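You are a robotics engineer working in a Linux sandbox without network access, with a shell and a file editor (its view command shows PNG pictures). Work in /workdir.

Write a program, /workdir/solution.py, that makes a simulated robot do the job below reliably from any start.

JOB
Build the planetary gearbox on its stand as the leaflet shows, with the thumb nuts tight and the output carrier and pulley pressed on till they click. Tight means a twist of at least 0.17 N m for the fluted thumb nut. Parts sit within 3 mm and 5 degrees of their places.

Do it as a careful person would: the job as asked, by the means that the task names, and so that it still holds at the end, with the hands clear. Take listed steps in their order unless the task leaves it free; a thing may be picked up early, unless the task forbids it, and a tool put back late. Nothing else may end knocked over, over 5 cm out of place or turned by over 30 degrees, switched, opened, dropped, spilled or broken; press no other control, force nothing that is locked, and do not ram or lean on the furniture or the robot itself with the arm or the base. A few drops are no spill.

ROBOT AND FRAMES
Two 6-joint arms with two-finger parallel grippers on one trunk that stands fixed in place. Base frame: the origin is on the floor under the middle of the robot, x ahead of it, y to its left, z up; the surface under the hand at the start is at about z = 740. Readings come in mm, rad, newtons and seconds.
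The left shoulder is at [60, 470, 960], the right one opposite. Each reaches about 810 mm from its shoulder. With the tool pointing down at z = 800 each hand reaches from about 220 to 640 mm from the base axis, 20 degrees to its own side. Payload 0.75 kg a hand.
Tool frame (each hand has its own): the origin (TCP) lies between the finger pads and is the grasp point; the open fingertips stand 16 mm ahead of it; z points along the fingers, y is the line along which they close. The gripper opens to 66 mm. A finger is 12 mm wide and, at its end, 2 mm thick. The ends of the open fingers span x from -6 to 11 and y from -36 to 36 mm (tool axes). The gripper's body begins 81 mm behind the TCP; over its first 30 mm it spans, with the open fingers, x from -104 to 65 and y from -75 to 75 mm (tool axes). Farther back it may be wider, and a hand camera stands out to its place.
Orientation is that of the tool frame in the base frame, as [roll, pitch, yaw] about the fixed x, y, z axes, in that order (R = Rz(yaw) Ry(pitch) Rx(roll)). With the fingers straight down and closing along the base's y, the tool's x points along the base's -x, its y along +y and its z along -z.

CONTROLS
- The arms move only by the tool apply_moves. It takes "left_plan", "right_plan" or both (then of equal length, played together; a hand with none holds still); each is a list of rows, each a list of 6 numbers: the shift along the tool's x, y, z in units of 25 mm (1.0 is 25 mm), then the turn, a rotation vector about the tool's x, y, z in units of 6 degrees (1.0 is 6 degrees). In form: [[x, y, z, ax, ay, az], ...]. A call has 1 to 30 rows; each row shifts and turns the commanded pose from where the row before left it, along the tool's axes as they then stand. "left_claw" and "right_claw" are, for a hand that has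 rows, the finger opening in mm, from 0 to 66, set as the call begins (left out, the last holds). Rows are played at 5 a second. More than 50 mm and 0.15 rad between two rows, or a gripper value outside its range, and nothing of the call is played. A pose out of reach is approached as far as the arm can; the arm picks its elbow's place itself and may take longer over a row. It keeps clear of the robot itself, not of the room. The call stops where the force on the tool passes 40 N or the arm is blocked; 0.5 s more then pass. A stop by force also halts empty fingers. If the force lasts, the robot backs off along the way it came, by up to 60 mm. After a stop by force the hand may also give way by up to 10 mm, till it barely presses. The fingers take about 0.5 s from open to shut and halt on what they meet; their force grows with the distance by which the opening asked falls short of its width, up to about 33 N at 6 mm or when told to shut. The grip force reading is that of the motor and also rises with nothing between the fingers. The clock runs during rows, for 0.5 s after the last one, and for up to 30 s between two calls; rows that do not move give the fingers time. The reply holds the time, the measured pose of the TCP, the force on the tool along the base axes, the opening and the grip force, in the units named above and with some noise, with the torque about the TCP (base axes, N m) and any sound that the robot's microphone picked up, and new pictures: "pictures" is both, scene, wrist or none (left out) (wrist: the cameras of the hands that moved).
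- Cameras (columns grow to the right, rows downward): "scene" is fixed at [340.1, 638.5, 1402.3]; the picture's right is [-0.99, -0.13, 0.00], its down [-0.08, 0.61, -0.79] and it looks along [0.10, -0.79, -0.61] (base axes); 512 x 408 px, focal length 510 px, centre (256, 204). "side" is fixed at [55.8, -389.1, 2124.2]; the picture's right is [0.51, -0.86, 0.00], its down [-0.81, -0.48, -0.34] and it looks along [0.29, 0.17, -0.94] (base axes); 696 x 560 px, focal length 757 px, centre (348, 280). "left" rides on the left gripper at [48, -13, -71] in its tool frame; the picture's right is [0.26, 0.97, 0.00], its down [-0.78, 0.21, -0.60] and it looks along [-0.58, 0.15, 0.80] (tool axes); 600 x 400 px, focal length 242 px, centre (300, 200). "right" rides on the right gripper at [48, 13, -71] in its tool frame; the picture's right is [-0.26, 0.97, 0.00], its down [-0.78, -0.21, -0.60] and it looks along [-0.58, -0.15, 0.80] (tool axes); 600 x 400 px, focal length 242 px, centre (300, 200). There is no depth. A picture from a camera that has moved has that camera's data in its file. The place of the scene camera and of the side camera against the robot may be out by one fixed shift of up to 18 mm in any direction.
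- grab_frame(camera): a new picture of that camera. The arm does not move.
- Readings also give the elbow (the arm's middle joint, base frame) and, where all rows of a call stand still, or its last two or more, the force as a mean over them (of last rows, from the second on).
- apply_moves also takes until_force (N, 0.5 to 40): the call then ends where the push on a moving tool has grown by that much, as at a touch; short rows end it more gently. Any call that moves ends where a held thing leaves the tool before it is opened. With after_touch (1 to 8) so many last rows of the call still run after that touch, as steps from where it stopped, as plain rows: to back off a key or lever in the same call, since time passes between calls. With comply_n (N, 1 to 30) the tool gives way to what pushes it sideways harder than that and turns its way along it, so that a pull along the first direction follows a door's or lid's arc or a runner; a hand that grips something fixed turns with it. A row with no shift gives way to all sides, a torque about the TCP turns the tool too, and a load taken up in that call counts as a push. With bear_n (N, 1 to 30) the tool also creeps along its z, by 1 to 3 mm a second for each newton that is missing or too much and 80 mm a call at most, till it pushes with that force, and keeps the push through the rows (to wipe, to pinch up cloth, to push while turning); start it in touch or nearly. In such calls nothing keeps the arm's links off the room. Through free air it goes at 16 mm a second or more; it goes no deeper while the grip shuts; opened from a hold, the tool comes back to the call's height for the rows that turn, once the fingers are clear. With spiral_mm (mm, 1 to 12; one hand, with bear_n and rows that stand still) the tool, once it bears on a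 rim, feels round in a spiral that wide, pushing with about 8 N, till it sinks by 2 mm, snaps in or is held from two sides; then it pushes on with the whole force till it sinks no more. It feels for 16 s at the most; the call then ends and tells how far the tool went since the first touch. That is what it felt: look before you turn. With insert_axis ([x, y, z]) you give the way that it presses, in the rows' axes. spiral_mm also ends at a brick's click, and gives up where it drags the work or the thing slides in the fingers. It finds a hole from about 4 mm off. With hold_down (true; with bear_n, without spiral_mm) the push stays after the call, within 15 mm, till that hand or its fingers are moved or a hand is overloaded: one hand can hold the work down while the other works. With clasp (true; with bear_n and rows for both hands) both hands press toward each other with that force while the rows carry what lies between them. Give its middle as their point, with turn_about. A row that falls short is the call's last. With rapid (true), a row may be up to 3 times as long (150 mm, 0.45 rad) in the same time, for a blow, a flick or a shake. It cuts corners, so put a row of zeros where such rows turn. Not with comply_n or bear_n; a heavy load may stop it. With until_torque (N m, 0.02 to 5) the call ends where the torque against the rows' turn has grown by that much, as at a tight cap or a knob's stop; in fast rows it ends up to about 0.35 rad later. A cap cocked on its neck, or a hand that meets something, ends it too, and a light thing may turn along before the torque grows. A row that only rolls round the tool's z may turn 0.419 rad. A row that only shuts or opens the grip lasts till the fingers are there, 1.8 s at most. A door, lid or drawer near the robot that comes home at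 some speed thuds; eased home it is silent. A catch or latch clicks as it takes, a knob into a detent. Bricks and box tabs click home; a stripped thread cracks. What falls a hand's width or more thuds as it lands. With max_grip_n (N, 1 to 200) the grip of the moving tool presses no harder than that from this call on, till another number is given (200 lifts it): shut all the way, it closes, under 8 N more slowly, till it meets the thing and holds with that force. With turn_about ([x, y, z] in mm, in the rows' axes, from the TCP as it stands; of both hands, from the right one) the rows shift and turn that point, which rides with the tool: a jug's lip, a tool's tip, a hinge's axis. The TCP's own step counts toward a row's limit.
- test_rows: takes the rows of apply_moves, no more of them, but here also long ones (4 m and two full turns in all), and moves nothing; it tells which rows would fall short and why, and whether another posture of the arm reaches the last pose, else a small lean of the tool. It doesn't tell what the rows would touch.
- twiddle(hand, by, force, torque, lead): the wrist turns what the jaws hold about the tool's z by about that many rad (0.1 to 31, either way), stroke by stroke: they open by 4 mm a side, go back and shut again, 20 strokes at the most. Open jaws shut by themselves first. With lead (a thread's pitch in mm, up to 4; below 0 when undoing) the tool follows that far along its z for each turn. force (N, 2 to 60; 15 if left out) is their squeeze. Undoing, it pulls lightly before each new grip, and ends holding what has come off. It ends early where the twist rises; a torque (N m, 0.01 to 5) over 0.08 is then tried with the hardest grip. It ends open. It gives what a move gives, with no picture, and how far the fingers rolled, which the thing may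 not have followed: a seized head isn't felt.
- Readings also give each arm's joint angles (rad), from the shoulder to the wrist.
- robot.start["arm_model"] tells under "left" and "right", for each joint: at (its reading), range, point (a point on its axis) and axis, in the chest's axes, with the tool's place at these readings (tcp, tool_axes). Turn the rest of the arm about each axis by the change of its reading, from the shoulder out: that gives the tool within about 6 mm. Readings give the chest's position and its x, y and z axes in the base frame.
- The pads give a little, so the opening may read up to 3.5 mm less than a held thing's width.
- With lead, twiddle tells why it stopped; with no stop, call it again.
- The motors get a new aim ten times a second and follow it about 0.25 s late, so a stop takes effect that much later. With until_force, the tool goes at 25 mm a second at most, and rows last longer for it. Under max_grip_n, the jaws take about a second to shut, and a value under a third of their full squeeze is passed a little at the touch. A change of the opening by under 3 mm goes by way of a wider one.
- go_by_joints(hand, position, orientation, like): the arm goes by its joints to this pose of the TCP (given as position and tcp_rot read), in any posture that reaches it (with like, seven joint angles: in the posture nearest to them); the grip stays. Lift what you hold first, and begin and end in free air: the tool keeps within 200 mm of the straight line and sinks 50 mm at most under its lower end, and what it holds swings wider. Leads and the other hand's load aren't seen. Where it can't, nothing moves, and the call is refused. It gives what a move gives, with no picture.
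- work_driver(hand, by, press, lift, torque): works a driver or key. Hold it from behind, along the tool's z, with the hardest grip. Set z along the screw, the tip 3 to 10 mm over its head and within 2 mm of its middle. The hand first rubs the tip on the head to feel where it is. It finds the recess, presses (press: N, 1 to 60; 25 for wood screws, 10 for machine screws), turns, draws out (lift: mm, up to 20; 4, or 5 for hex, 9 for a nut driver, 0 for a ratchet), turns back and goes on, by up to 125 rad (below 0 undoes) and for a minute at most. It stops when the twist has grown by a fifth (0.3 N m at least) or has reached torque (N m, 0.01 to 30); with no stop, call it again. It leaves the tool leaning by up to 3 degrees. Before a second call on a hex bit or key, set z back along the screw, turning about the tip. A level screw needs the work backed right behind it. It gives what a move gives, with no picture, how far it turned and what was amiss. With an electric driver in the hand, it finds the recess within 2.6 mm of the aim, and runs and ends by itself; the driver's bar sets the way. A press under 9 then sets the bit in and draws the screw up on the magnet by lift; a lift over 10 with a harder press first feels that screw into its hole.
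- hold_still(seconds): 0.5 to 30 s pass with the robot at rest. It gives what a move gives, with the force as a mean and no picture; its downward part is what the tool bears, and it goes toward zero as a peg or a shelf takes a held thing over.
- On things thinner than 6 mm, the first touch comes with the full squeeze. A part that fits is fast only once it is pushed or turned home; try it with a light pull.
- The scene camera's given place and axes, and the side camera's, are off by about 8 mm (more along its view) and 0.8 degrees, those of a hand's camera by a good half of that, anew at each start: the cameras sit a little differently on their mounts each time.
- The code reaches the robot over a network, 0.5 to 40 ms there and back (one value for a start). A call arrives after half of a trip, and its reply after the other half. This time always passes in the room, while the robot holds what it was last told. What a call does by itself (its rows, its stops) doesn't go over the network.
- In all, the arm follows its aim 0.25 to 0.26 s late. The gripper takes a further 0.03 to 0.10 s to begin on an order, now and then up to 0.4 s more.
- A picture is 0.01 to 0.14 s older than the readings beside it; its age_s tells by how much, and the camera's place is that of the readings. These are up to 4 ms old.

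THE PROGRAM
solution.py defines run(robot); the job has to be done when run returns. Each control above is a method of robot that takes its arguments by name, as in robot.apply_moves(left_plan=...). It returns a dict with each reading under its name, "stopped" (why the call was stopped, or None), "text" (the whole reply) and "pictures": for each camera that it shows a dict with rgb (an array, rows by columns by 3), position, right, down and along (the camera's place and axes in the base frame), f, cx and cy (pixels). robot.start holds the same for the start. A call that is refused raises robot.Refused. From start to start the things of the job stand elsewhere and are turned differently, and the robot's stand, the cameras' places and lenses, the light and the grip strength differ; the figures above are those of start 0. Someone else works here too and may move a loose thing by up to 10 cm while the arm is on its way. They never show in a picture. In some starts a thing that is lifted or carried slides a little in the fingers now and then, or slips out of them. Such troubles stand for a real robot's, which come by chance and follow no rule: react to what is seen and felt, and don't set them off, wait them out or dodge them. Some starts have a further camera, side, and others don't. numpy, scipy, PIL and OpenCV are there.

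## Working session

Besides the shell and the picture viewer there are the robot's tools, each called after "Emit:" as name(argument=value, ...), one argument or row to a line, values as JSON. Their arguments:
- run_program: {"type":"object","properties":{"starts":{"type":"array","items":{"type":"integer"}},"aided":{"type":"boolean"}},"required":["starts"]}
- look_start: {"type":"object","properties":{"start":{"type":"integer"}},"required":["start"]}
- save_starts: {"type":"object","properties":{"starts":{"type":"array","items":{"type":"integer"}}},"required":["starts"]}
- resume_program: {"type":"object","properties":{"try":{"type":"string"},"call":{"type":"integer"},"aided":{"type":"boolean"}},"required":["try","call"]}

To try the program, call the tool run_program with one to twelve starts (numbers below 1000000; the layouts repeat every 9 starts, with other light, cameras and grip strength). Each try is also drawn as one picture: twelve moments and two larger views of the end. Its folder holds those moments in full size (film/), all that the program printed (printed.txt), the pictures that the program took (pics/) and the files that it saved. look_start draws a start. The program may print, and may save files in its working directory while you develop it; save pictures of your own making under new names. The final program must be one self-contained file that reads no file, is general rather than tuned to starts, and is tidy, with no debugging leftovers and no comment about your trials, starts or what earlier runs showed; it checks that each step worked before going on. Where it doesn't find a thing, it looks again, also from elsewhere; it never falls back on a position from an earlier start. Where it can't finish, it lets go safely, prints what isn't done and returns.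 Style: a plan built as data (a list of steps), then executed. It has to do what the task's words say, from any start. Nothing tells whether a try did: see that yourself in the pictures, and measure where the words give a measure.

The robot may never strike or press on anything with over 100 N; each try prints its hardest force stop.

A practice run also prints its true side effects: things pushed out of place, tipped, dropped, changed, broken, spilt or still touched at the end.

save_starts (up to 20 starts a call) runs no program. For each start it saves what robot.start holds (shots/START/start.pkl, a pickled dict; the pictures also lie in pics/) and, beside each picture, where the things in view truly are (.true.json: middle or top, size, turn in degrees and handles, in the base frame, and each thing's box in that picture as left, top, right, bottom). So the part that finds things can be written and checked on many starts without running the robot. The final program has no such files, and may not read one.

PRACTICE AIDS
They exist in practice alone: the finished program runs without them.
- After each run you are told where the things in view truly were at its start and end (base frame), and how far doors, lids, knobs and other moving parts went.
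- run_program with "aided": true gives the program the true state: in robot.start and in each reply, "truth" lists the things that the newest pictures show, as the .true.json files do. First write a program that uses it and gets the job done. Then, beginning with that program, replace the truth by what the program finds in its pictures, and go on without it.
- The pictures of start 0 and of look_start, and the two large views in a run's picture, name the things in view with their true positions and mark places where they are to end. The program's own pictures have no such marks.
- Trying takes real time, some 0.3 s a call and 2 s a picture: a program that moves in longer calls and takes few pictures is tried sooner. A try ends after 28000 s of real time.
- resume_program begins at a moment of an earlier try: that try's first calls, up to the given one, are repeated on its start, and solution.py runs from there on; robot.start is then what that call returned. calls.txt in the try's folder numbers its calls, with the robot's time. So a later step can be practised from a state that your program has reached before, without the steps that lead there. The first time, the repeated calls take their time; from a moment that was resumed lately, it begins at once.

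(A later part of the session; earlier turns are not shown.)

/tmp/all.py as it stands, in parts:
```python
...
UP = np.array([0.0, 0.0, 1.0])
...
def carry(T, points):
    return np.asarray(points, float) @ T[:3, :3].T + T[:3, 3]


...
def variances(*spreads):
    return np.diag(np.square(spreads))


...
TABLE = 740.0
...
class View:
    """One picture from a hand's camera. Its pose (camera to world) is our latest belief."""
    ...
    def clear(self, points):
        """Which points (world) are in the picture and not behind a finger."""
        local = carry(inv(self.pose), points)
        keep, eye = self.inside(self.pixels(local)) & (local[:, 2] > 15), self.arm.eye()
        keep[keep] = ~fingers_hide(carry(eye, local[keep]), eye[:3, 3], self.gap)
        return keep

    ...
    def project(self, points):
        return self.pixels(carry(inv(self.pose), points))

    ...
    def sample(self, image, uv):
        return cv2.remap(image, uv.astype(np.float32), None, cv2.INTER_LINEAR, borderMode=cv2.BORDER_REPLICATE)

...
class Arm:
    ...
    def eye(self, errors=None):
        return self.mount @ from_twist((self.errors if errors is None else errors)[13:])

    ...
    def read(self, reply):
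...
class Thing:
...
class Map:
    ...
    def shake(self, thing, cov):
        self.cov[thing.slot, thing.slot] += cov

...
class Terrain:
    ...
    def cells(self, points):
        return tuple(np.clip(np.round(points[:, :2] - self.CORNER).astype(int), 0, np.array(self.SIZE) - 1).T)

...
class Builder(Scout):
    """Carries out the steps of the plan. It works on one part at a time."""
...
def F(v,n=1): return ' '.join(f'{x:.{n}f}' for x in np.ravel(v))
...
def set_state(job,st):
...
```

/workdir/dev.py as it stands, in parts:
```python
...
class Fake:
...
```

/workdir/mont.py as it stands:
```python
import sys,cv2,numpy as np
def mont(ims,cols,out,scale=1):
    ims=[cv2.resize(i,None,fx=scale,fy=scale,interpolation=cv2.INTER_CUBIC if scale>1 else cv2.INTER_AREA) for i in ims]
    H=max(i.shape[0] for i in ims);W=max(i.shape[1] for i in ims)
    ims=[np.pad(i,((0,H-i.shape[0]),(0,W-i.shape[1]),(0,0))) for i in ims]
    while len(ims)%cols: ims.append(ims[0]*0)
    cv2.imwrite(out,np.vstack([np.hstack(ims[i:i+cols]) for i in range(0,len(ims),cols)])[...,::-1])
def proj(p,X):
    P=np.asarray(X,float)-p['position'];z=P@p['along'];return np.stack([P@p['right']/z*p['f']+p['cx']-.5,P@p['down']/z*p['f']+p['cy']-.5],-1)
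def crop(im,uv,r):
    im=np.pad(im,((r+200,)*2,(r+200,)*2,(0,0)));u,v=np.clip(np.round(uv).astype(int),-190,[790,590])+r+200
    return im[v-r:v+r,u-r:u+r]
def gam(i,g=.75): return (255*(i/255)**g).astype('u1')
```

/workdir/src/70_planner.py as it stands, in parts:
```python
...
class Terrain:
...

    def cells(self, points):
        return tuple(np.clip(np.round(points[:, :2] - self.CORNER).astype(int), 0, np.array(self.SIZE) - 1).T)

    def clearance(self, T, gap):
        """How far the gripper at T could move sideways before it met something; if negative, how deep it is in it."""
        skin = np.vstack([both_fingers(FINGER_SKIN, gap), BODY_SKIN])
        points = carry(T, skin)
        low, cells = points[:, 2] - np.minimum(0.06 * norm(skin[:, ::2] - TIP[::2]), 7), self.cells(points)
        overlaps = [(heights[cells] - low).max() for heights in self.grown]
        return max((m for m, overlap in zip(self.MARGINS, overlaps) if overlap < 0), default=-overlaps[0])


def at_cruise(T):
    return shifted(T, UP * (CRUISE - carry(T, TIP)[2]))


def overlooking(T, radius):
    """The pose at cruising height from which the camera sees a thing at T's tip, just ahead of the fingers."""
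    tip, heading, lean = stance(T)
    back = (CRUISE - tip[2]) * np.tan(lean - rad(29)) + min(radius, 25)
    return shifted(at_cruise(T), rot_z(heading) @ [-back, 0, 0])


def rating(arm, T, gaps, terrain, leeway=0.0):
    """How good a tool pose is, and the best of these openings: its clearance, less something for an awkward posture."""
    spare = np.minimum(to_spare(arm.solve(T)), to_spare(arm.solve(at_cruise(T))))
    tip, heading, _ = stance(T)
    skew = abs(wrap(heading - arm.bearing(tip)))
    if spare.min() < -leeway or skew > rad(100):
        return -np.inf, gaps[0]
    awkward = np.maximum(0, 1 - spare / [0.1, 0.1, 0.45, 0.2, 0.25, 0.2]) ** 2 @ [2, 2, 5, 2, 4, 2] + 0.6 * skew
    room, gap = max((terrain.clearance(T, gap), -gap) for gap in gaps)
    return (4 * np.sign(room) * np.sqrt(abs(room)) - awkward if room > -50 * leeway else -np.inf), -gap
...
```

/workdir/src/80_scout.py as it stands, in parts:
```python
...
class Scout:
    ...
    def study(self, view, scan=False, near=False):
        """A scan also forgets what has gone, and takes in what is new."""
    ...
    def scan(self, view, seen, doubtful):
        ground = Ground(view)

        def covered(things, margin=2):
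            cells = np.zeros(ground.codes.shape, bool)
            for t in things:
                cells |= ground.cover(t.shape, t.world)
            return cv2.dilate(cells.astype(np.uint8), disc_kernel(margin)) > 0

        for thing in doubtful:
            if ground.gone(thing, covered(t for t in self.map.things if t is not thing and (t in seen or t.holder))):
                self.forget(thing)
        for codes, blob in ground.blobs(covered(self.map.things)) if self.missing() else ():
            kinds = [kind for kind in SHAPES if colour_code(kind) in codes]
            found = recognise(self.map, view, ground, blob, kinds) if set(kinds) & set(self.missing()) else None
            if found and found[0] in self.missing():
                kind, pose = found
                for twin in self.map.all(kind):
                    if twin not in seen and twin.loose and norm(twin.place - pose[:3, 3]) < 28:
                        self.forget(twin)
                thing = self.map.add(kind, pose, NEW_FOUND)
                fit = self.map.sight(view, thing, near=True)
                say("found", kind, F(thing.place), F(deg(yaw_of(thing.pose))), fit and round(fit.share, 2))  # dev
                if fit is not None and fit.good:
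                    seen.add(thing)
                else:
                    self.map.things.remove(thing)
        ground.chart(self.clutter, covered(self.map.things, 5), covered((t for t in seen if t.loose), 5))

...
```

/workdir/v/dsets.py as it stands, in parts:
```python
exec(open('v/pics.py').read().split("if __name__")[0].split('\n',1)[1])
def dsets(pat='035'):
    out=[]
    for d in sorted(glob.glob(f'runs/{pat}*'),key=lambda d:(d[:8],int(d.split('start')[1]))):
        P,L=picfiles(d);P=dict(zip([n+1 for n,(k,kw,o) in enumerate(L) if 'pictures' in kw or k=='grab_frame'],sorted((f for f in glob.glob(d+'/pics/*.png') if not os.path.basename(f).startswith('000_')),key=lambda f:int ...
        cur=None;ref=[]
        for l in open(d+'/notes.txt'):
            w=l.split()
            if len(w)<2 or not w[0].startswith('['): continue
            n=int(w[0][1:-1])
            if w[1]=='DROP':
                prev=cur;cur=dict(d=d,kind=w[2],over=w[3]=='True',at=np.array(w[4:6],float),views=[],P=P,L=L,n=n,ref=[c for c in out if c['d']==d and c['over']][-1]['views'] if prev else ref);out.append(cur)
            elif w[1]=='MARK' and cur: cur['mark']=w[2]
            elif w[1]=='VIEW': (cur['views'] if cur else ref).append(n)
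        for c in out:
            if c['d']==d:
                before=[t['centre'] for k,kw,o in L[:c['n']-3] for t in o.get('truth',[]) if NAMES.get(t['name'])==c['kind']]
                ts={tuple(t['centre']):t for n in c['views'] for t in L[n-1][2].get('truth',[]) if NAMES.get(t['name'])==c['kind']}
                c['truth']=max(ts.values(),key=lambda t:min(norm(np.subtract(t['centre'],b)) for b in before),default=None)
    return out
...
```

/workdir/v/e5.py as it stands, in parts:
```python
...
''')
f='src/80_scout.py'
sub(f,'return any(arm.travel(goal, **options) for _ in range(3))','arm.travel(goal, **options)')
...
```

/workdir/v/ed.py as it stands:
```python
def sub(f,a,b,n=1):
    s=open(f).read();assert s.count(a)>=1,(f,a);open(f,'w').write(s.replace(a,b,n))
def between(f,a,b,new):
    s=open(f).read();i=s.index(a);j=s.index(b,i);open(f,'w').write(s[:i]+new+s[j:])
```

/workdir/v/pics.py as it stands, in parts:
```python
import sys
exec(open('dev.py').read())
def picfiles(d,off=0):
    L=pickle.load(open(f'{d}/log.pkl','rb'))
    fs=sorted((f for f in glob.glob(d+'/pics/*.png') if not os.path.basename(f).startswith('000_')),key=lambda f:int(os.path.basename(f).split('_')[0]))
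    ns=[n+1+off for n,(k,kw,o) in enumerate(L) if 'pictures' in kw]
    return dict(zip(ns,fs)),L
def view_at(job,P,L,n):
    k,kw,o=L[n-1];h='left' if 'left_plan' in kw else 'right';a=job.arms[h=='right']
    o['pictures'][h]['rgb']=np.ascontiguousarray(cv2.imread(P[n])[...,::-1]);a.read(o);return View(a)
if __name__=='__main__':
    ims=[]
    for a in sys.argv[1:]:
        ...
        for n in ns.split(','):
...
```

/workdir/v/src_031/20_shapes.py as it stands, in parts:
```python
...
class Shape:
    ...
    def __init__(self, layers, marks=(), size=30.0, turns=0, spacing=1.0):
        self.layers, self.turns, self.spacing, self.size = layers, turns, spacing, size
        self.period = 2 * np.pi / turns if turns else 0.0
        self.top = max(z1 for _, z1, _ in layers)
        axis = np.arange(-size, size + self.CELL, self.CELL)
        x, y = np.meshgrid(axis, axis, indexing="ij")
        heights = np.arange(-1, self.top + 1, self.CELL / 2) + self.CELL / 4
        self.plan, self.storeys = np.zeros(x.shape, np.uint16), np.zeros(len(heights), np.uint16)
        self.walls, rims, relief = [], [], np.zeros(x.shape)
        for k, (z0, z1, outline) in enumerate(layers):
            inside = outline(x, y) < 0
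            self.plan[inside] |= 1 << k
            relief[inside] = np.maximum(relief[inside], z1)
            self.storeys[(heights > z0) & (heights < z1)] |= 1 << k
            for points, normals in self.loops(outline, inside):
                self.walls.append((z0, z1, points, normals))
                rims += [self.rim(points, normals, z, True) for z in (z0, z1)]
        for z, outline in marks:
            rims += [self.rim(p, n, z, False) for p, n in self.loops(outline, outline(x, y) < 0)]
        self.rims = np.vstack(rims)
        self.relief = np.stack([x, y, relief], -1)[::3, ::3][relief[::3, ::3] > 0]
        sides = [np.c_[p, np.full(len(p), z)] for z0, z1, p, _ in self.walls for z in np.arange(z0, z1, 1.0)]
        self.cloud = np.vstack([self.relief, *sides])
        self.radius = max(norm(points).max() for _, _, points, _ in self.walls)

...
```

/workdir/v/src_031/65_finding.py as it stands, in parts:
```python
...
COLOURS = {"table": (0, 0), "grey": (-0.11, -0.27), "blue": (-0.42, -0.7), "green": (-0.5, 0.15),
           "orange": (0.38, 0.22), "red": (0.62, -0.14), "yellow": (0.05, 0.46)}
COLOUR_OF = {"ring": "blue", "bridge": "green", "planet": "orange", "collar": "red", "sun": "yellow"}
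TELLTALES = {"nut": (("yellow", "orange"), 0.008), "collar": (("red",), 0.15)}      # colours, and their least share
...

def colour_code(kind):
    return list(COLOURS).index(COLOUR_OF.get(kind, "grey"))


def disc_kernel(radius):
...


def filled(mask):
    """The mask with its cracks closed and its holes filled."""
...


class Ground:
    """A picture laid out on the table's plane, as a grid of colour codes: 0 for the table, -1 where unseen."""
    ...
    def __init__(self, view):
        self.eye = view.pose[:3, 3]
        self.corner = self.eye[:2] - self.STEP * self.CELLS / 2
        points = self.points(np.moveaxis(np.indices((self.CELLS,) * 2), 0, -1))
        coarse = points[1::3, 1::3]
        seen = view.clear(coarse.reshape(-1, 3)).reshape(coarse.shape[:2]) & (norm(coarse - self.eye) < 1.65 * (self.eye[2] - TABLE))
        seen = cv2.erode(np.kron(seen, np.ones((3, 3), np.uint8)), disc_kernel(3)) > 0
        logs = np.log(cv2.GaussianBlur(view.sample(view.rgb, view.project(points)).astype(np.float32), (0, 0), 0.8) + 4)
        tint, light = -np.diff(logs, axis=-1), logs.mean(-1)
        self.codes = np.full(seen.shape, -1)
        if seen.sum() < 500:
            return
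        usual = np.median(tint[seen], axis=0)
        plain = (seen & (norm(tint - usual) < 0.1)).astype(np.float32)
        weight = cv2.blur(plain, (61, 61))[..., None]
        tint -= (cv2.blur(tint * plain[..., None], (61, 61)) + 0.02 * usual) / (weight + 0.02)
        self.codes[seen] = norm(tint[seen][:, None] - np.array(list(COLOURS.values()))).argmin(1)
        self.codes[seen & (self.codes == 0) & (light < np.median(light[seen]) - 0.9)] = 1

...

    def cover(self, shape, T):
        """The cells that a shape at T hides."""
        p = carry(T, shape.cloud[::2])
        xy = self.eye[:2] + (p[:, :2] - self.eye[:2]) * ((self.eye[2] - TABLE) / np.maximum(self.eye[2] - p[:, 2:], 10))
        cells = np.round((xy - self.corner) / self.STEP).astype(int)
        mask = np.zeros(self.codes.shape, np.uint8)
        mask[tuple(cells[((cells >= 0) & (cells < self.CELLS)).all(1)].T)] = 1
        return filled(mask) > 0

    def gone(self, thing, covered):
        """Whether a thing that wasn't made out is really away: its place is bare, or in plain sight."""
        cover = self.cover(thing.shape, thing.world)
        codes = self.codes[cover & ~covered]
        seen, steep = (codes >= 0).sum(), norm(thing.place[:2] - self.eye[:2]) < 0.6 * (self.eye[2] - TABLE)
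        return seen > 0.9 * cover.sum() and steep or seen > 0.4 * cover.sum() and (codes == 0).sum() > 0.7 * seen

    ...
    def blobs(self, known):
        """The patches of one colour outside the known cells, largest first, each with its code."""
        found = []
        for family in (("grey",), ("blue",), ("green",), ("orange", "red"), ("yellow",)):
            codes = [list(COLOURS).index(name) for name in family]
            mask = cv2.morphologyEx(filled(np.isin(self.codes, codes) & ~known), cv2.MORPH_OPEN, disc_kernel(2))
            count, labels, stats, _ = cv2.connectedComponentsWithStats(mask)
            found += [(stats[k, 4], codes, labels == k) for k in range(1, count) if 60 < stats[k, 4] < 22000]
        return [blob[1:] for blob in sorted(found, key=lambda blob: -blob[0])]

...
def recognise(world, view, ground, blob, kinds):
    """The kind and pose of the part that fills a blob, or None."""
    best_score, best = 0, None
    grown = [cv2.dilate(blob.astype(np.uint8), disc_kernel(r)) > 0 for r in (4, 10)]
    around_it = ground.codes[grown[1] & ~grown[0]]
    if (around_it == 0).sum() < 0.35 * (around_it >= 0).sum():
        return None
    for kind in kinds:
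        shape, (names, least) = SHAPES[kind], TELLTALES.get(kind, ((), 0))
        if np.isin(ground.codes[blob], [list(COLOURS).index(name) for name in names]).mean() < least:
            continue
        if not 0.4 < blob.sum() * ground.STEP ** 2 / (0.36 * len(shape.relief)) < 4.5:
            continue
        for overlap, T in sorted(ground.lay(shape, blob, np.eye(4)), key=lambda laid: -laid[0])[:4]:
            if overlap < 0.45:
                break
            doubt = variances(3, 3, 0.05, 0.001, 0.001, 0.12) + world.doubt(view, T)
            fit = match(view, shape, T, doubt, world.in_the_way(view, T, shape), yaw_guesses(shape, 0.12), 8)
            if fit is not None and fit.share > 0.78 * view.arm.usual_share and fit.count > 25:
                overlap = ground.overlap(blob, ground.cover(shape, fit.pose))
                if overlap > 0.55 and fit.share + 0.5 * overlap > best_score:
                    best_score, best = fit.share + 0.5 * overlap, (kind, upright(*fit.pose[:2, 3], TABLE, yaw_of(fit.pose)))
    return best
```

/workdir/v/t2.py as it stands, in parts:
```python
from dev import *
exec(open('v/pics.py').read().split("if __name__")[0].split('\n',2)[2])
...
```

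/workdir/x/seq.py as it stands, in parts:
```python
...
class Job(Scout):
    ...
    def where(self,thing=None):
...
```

View /workdir/v/a.png

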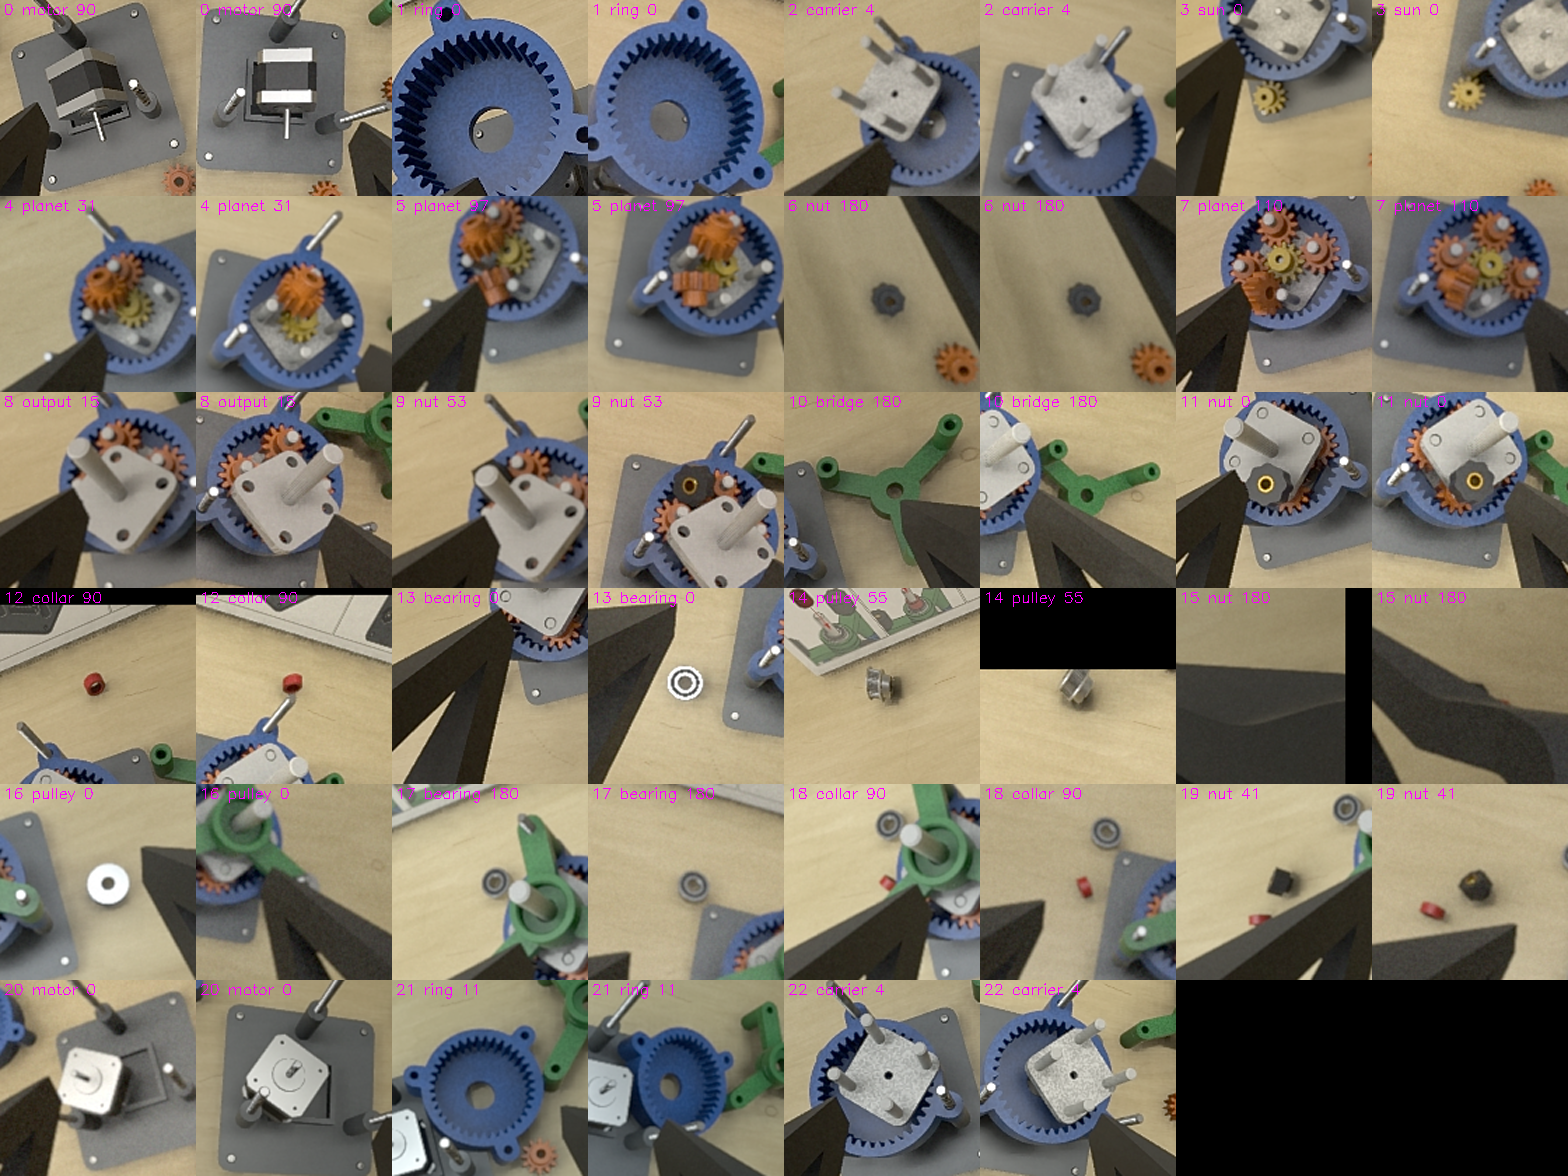

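```bash
cd /workdir && cp -r src v/src_035 && cat > v/e6.py <<'E'
exec(open('v/ed.py').read())
f='src/20_shapes.py'
sub(f,"self.walls, rims, relief = [], [], np.zeros(x.shape)","self.walls, rims, relief, underside = [], [], np.zeros(x.shape), np.full(x.shape, self.top)")
sub(f,"""            relief[inside] = np.maximum(relief[inside], z1)
""","""            relief[inside], underside[inside] = np.maximum(relief[inside], z1), np.minimum(underside[inside], z0)
""")
between(f,"        self.relief = np.stack","        self.radius =","""        self.relief, below = (np.stack([x, y, z], -1)[::3, ::3][relief[::3, ::3] > 0] for z in (relief, underside))
        sides = [np.c_[p, np.full(len(p), z)] for z0, z1, p, _ in self.walls for z in np.arange(z0, z1, 1.0)]
        self.cloud = np.vstack([self.relief, below, *sides])
        self.hull = self.cloud[ConvexHull(self.cloud.round(1)).vertices]
        volumes = [((self.plan >> k & 1).sum() * (z1 - z0), (z0 + z1) / 2) for k, (z0, z1, _) in enumerate(layers)]
        self.middle = UP * sum(volume * z for volume, z in volumes) / sum(volume for volume, _ in volumes)
""")
sub(f,"np.full(x.shape, self.top)","np.full(x.shape, np.inf)")
f='src/65_finding.py'
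sub(f,"""def colour_code(kind):
    return list(COLOURS).index(COLOUR_OF.get(kind, "grey"))
""","""def codes_of(names):
    return [list(COLOURS).index(name) for name in names]


def family_of(kind):
    return next(family for family in FAMILIES if COLOUR_OF.get(kind, "grey") in family)
""")
sub(f,"""COLOUR_OF =""","""FAMILIES = [("grey",), ("blue",), ("green",), ("orange", "red"), ("yellow",)]
COLOUR_OF =""")
sub(f,"tint, light = -np.diff(logs, axis=-1), logs.mean(-1)","tint, self.light = -np.diff(logs, axis=-1), logs.mean(-1)")
sub(f,"(light < np.median(light[seen]) - 0.9)","(self.light < np.median(self.light[seen]) - 0.9)")
between(f,"    def cover(self, shape, T):","    def gone(",'''    def cells(self, points):
        """The cells that these points hide. Those beyond the grid fall on its border."""
        xy = self.eye[:2] + (points[..., :2] - self.eye[:2]) * (self.eye[2] - TABLE) / np.maximum(self.eye[2] - points[..., 2:], 10)
        return tuple(np.moveaxis(np.clip(np.round((xy - self.corner) / self.STEP).astype(int), 0, self.CELLS - 1), -1, 0))

    def heights(self, shape, T):
        """For each cell, the height at which the line of sight meets a shape at T, or 0."""
        points, heights = carry(T, shape.cloud[::2]), np.zeros(self.codes.shape, np.float32)
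        np.maximum.at(heights, self.cells(points), points[:, 2])
        return cv2.morphologyEx(heights, cv2.MORPH_CLOSE, disc_kernel(2))

    def cover(self, shape, T):
        """The cells that a shape at T hides, with those that show through it."""
        mask = np.zeros(self.codes.shape, np.uint8)
        mask[self.cells(carry(T, shape.cloud[::2]))] = 1
        return filled(mask[1:-1, 1:-1], 1) > 0

    def evidence(self, kind, things):
        """For each cell: 1 if it has this kind's colour and no known thing explains that, -1 if it has another colour.
        Also the height under which the cell tells nothing."""
        family = family_of(kind)
        alike = np.isin(self.codes, codes_of(family))
        heights = [self.heights(thing.shape, thing.world) for thing in things]
        roof, unexplained = np.max(heights, 0), alike.copy()
        for thing, own in zip(things, heights):
            showing = (own > 0) & (own == roof)
            if family_of(thing.kind) == family and (showing & alike).any():
                same_light = abs(self.light - np.median(self.light[showing & alike])) < (0.45 if "grey" in family else 9)
                unexplained &= ~(same_light & (cv2.dilate(showing.astype(np.uint8), disc_kernel(1)) > 0))
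        return np.where(alike, unexplained, -1.0), np.where(self.codes < 0, np.inf, roof)

''')
sub(f,"return filled(mask[1:-1, 1:-1], 1) > 0","return np.pad(filled(mask[1:-1, 1:-1]), 1) > 0")
between(f,"        for family in ((\"grey\",)","            count, labels","""        for family in FAMILIES:
            mask = cv2.morphologyEx(filled(np.isin(self.codes, codes_of(family)) & ~known), cv2.MORPH_OPEN, disc_kernel(2))
""")
sub(f,"(stats[k, 4], codes, labels == k)","(stats[k, 4], family, labels == k)")
sub(f,"each with its code","each with its family of colours")
sub(f,"[list(COLOURS).index(name) for name in names]).mean()","codes_of(names)).mean()")
f='src/80_scout.py'
sub(f,"for codes, blob in","for family, blob in")
sub(f,"if colour_code(kind) in codes]","if family_of(kind) == family]")
E
python3 v/e6.py && cat > v/prep.py <<'E'
exec(open('v/dsets.py').read().split("if __name__")[0])
def prepared(c):
    job=Builder(Fake(c['L'][0][2]));set_state(job,pickle.load(open(f"{c['d']}/state_{c['mark']}.pkl",'rb')))
    for t in job.map.things:
        if t.built_in and t is not job.stand: job.map.shake(t,variances(1,1,.1,.002,.002,.08))
    V=[]
    for n in c['views']:
        v=view_at(job,c['P'],c['L'],n);job.study(v);V.append(v)
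    return job,V
E
cat > v/t3.py <<'E'
exec(open('v/prep.py').read())
ims=[]
for i,c in enumerate(dsets()):
    if i not in (0,2,3,4,5,7,8,9,10,11,13,14,17,19,20,22): continue
    job,V=prepared(c);t=np.array(c['truth']['centre'])
    for v in (V[1],V[-2]):
        g=Ground(v);s,roof=g.evidence(c['kind'],job.map.things);a,b=g.cells(t);r=60
        pic=gam(v.sample(v.rgb,v.project(g.points(np.moveaxis(np.indices((480,480)),0,-1)))))
        e=np.repeat((s*110+120).astype('u1')[...,None],3,2);e[np.isinf(roof)]=(0,0,120)
        for im in (pic,e):
            im=np.pad(im,((r,r),(r,r),(0,0)))[a:a+2*r,b:b+2*r];im=cv2.resize(im,None,fx=1.5,fy=1.5,interpolation=0);cv2.putText(im,f"{i}",(3,14),0,.5,(255,0,255),1);ims.append(im)
mont(ims,8,'v/a.png',1)
E
time ./py v/t3.py
```

```text
Traceback (most recent call last):
  File "/workdir/v/t3.py", line 1, in <module>
    exec(open('v/prep.py').read())
    ~~~~^^^^^^^^^^^^^^^^^^^^^^^^^^
  File "<string>", line 1, in <module>
  File "<string>", line 1
    exec(open('v/pics.py').read().split("
                                        ^
SyntaxError: unterminated string literal (detected at line 1)

real	0m0.041s
user	0m0.039s
sys	0m0.000s
```

View /workdir/v/a.png

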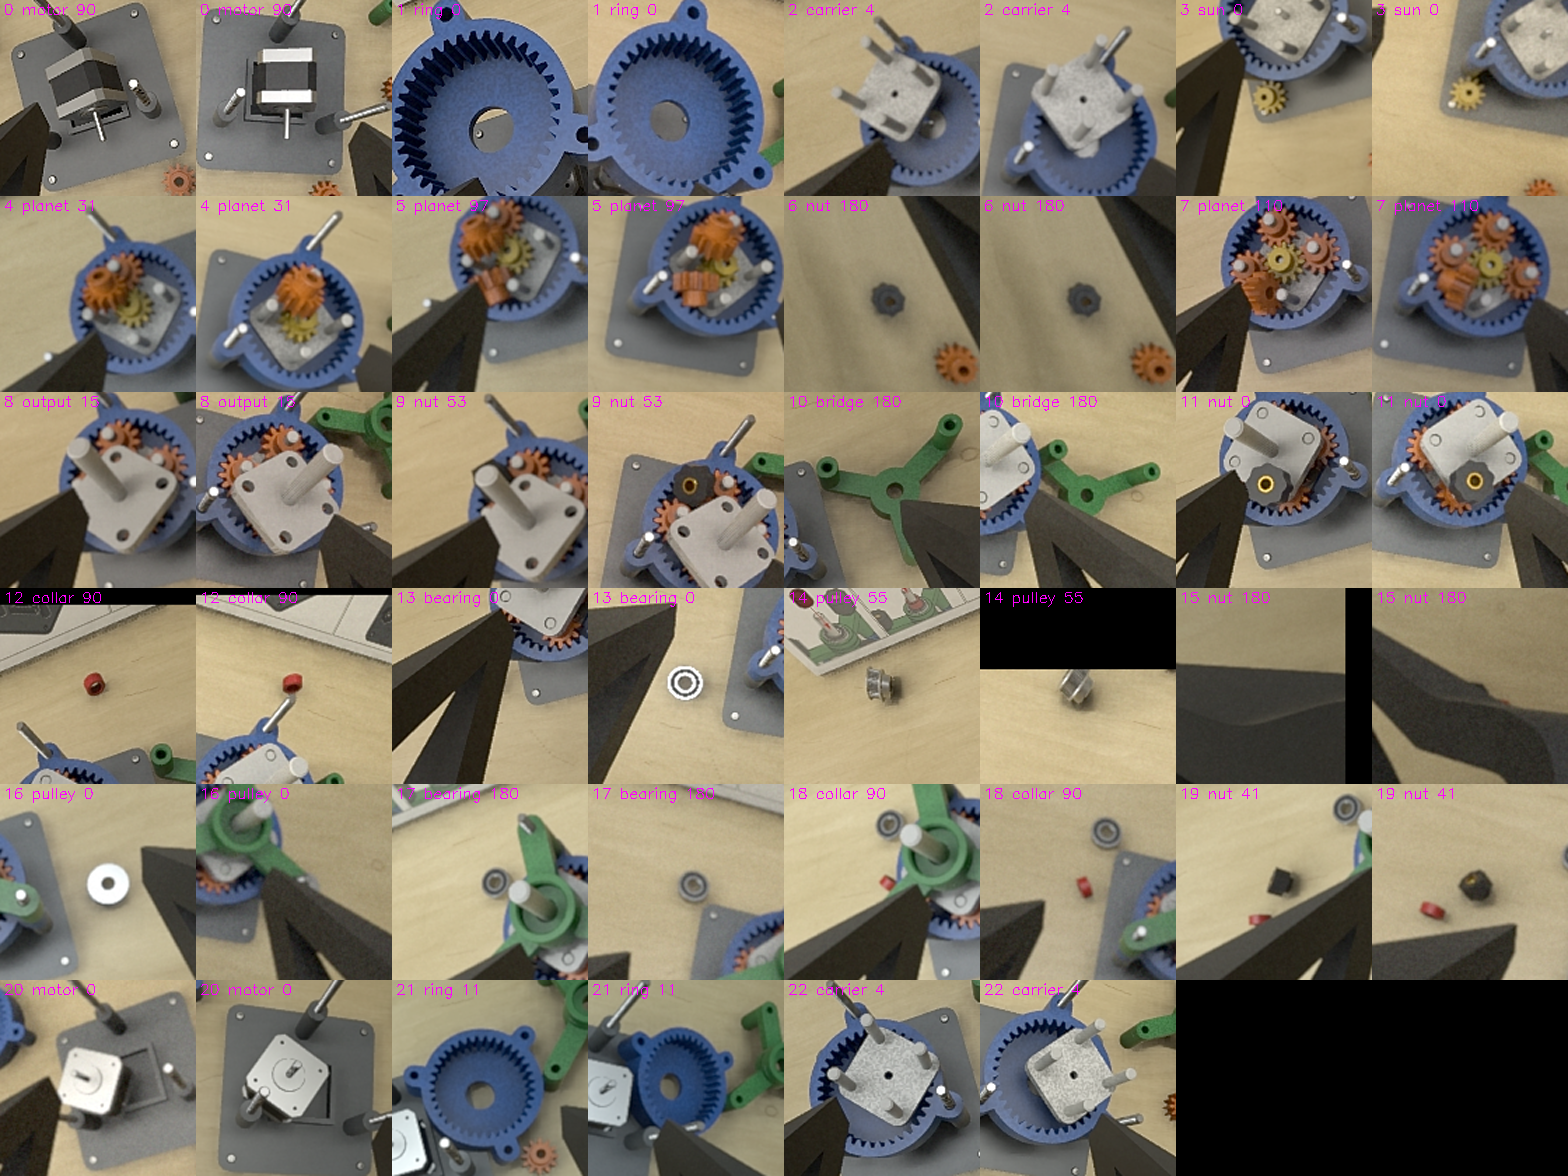

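```bash
cd /workdir && python3 - <<'E'
p=open('v/pics.py').read();d=open('v/dsets.py').read();q=open('v/prep.py').read()
lib=p[p.index('def picfiles'):p.index("if __name__")]+d[d.index('def dsets'):d.rindex("if __name__")]+q[q.index('def prepared'):]
open('dev.py','a').write(lib)
t=open('v/t3.py').read().replace("exec(open('v/prep.py').read())","from dev import *");open('v/t3.py','w').write(t)
E
rm v/prep.py v/dsets.py; time ./py v/t3.py
```

```text
real	0m49.530s
user	0m49.063s
sys	0m0.506s
```

View /workdir/v/a.png

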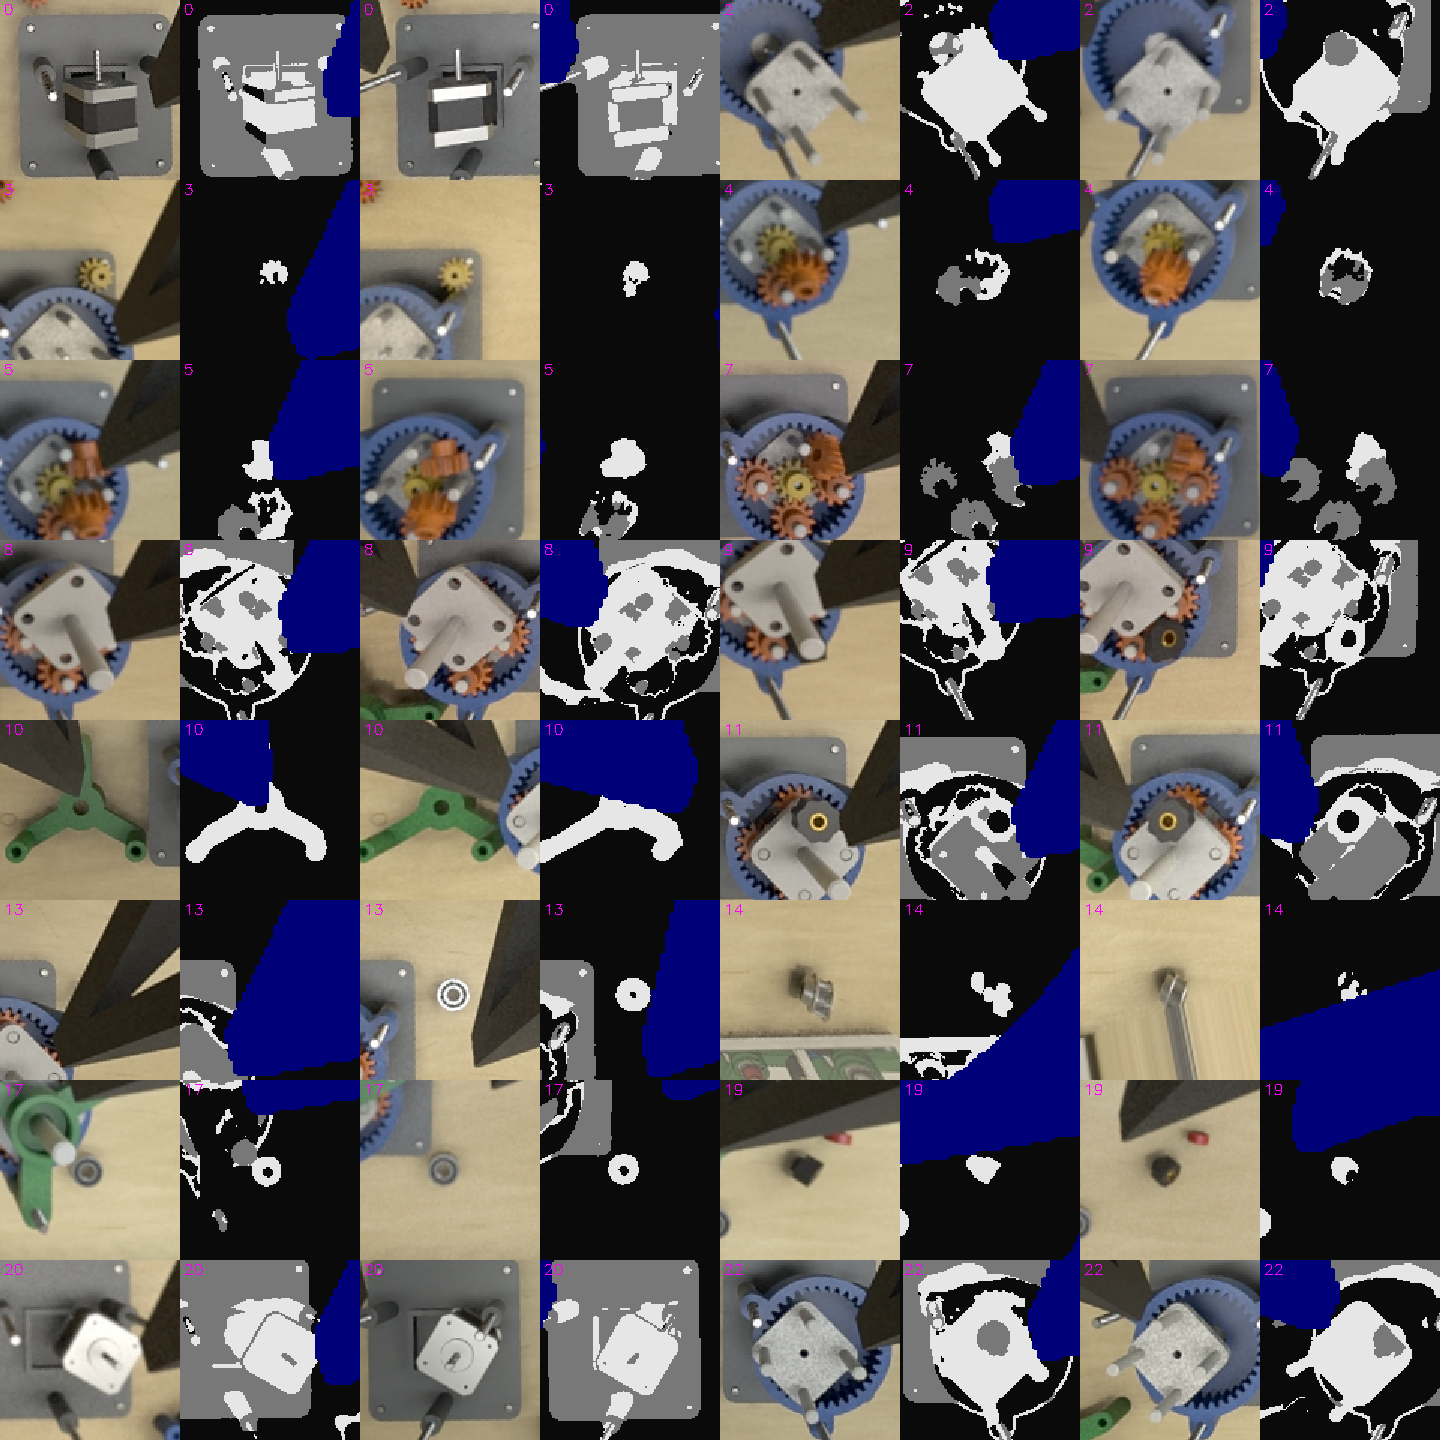

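```bash
cd /workdir && cat > v/t4.py <<'E'
from dev import *
D=dsets();out=[]
for i,c in enumerate(D):
    job,V=prepared(c)
    for v in V: v._strength=None;v.arm.robot=None;v.arm.reply=None
    out.append(dict(kind=c['kind'],truth=c['truth'],at=c['at'],over=c['over'],state=get(job) if 0 else None,things=[(t.kind,t.pose,t.built_in) for t in job.map.things],views=[(v.rgb,v.pose,v.q,v.gap,v.f,v.centre,v.tone,v.arm.eye(),v.arm.usual_share) for v in V]))
pickle.dump(out,open('v/drops035.pkl','wb'))
E
cat >> dev.py <<'E'
class _A:
    def __init__(s,e,u): s.e=e;s.usual_share=u
    def eye(s): return s.e
def samples(f='v/drops035.pkl'):
    S=pickle.load(open(f,'rb'))
    for s in S:
        V=[]
        for x in s['views']:
            v=View.__new__(View);v.rgb,v.pose,v.q,v.gap,v.f,v.centre,v.tone,e,u=x;v.arm=_A(e,u);v._strength=None;V.append(v)
        s['views']=V;m=Map.__new__(Map);m.things=[];s['map']=m
        for k,T,b in s['things']: t=Thing(k,T,None);t.built_in=b;m.things.append(t)
    return S
E
./py v/t4.py; cat > v/t5.py <<'E'
from dev import *
S=samples()
for i in (3,4,5,7,12,14,18,19,6):
    s=S[i];t=np.array(s['truth']['centre'])
    for v in s['views'][1::2]:
        lg=np.log(cv2.GaussianBlur(v.rgb.astype('f4'),(0,0),.8)+4);ti=-np.diff(lg,axis=-1);us=np.median(ti[::4,::4].reshape(-1,2),0)
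        u=v.project(t).astype(int)
        if not v.clear(t[None])[0]: continue
        p=ti[u[1]-6:u[1]+7,u[0]-6:u[0]+7].reshape(-1,2)-us
        print(i,s['kind'],np.percentile(p,[15,50,85],axis=0).T.ravel(),F(np.percentile(lg.mean(-1)[u[1]-6:u[1]+7,u[0]-6:u[0]+7],[15,85])-np.median(lg.mean(-1)),2))
s=S[7];t=np.array([585,-40,808.])
for v in s['views'][1::2]:
        lg=np.log(cv2.GaussianBlur(v.rgb.astype('f4'),(0,0),.8)+4);ti=-np.diff(lg,axis=-1);us=np.median(ti[::4,::4].reshape(-1,2),0);u=v.project(t).astype(int)
        print('sun',np.percentile(ti[u[1]-8:u[1]+9,u[0]-8:u[0]+9].reshape(-1,2)-us,[15,50,85],axis=0).T.ravel())
E
./py v/t5.py
```

```text
3 sun [0.01 0.04 0.09 0.18 0.31 0.6 ] -0.79 -0.00
3 sun [0.03 0.05 0.09 0.28 0.36 0.66] -0.60 -0.01
3 sun [0.04 0.06 0.08 0.36 0.52 0.67] -0.52 -0.23
4 planet [0.55 0.59 0.65 0.71 0.89 1.14] -1.04 -0.47
4 planet [0.52 0.56 0.65 0.53 0.7  1.05] -1.08 -0.36
5 planet [0.36 0.41 0.52 0.04 0.13 0.33] -1.02 -0.14
5 planet [0.41 0.48 0.57 0.03 0.3  0.52] -1.08 -0.18
5 planet [ 0.01  0.46  0.51 -0.25  0.23  0.37] -0.68 -0.20
7 planet [-0.08  0.53  0.72 -0.26  0.41  0.76] -1.57 0.38
7 planet [ 0.09  0.46  0.53 -0.11  0.3   0.54] -1.10 -0.71
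12 collar [ 0.13  0.67  1.02 -0.08  0.04  0.16] -1.70 -0.36
12 collar [ 0.03  0.72  0.96 -0.13  0.03  0.09] -1.17 -0.01
14 pulley [-0.09 -0.06 -0.   -0.24 -0.18 -0.01] -0.47 0.07
14 pulley [-0.09 -0.06 -0.04 -0.22 -0.16 -0.1 ] -0.58 0.11
18 collar [ 0.01  0.12  0.61 -0.15 -0.    0.01] -0.45 0.22
18 collar [ 0.    0.15  0.69 -0.17 -0.01  0.  ] -0.36 0.28
18 collar [ 0.    0.06  0.75 -0.06  0.    0.02] -0.54 0.19
19 nut [-0.07 -0.01  0.02 -0.22 -0.11  0.02] -1.39 0.07
19 nut [-0.04 -0.01  0.02 -0.18 -0.06  0.01] -1.30 -0.47
19 nut [-0.    0.06  0.19 -0.09  0.04  0.34] -1.18 -0.75
6 nut [-0.1  -0.08 -0.   -0.26 -0.23 -0.07] -0.77 -0.58
sun [ 0.04  0.09  0.27 -0.01  0.3   0.54]
sun [0.06 0.16 0.46 0.24 0.52 0.74]
sun [-0.06 -0.03 -0.01 -0.16 -0.11 -0.09]
```

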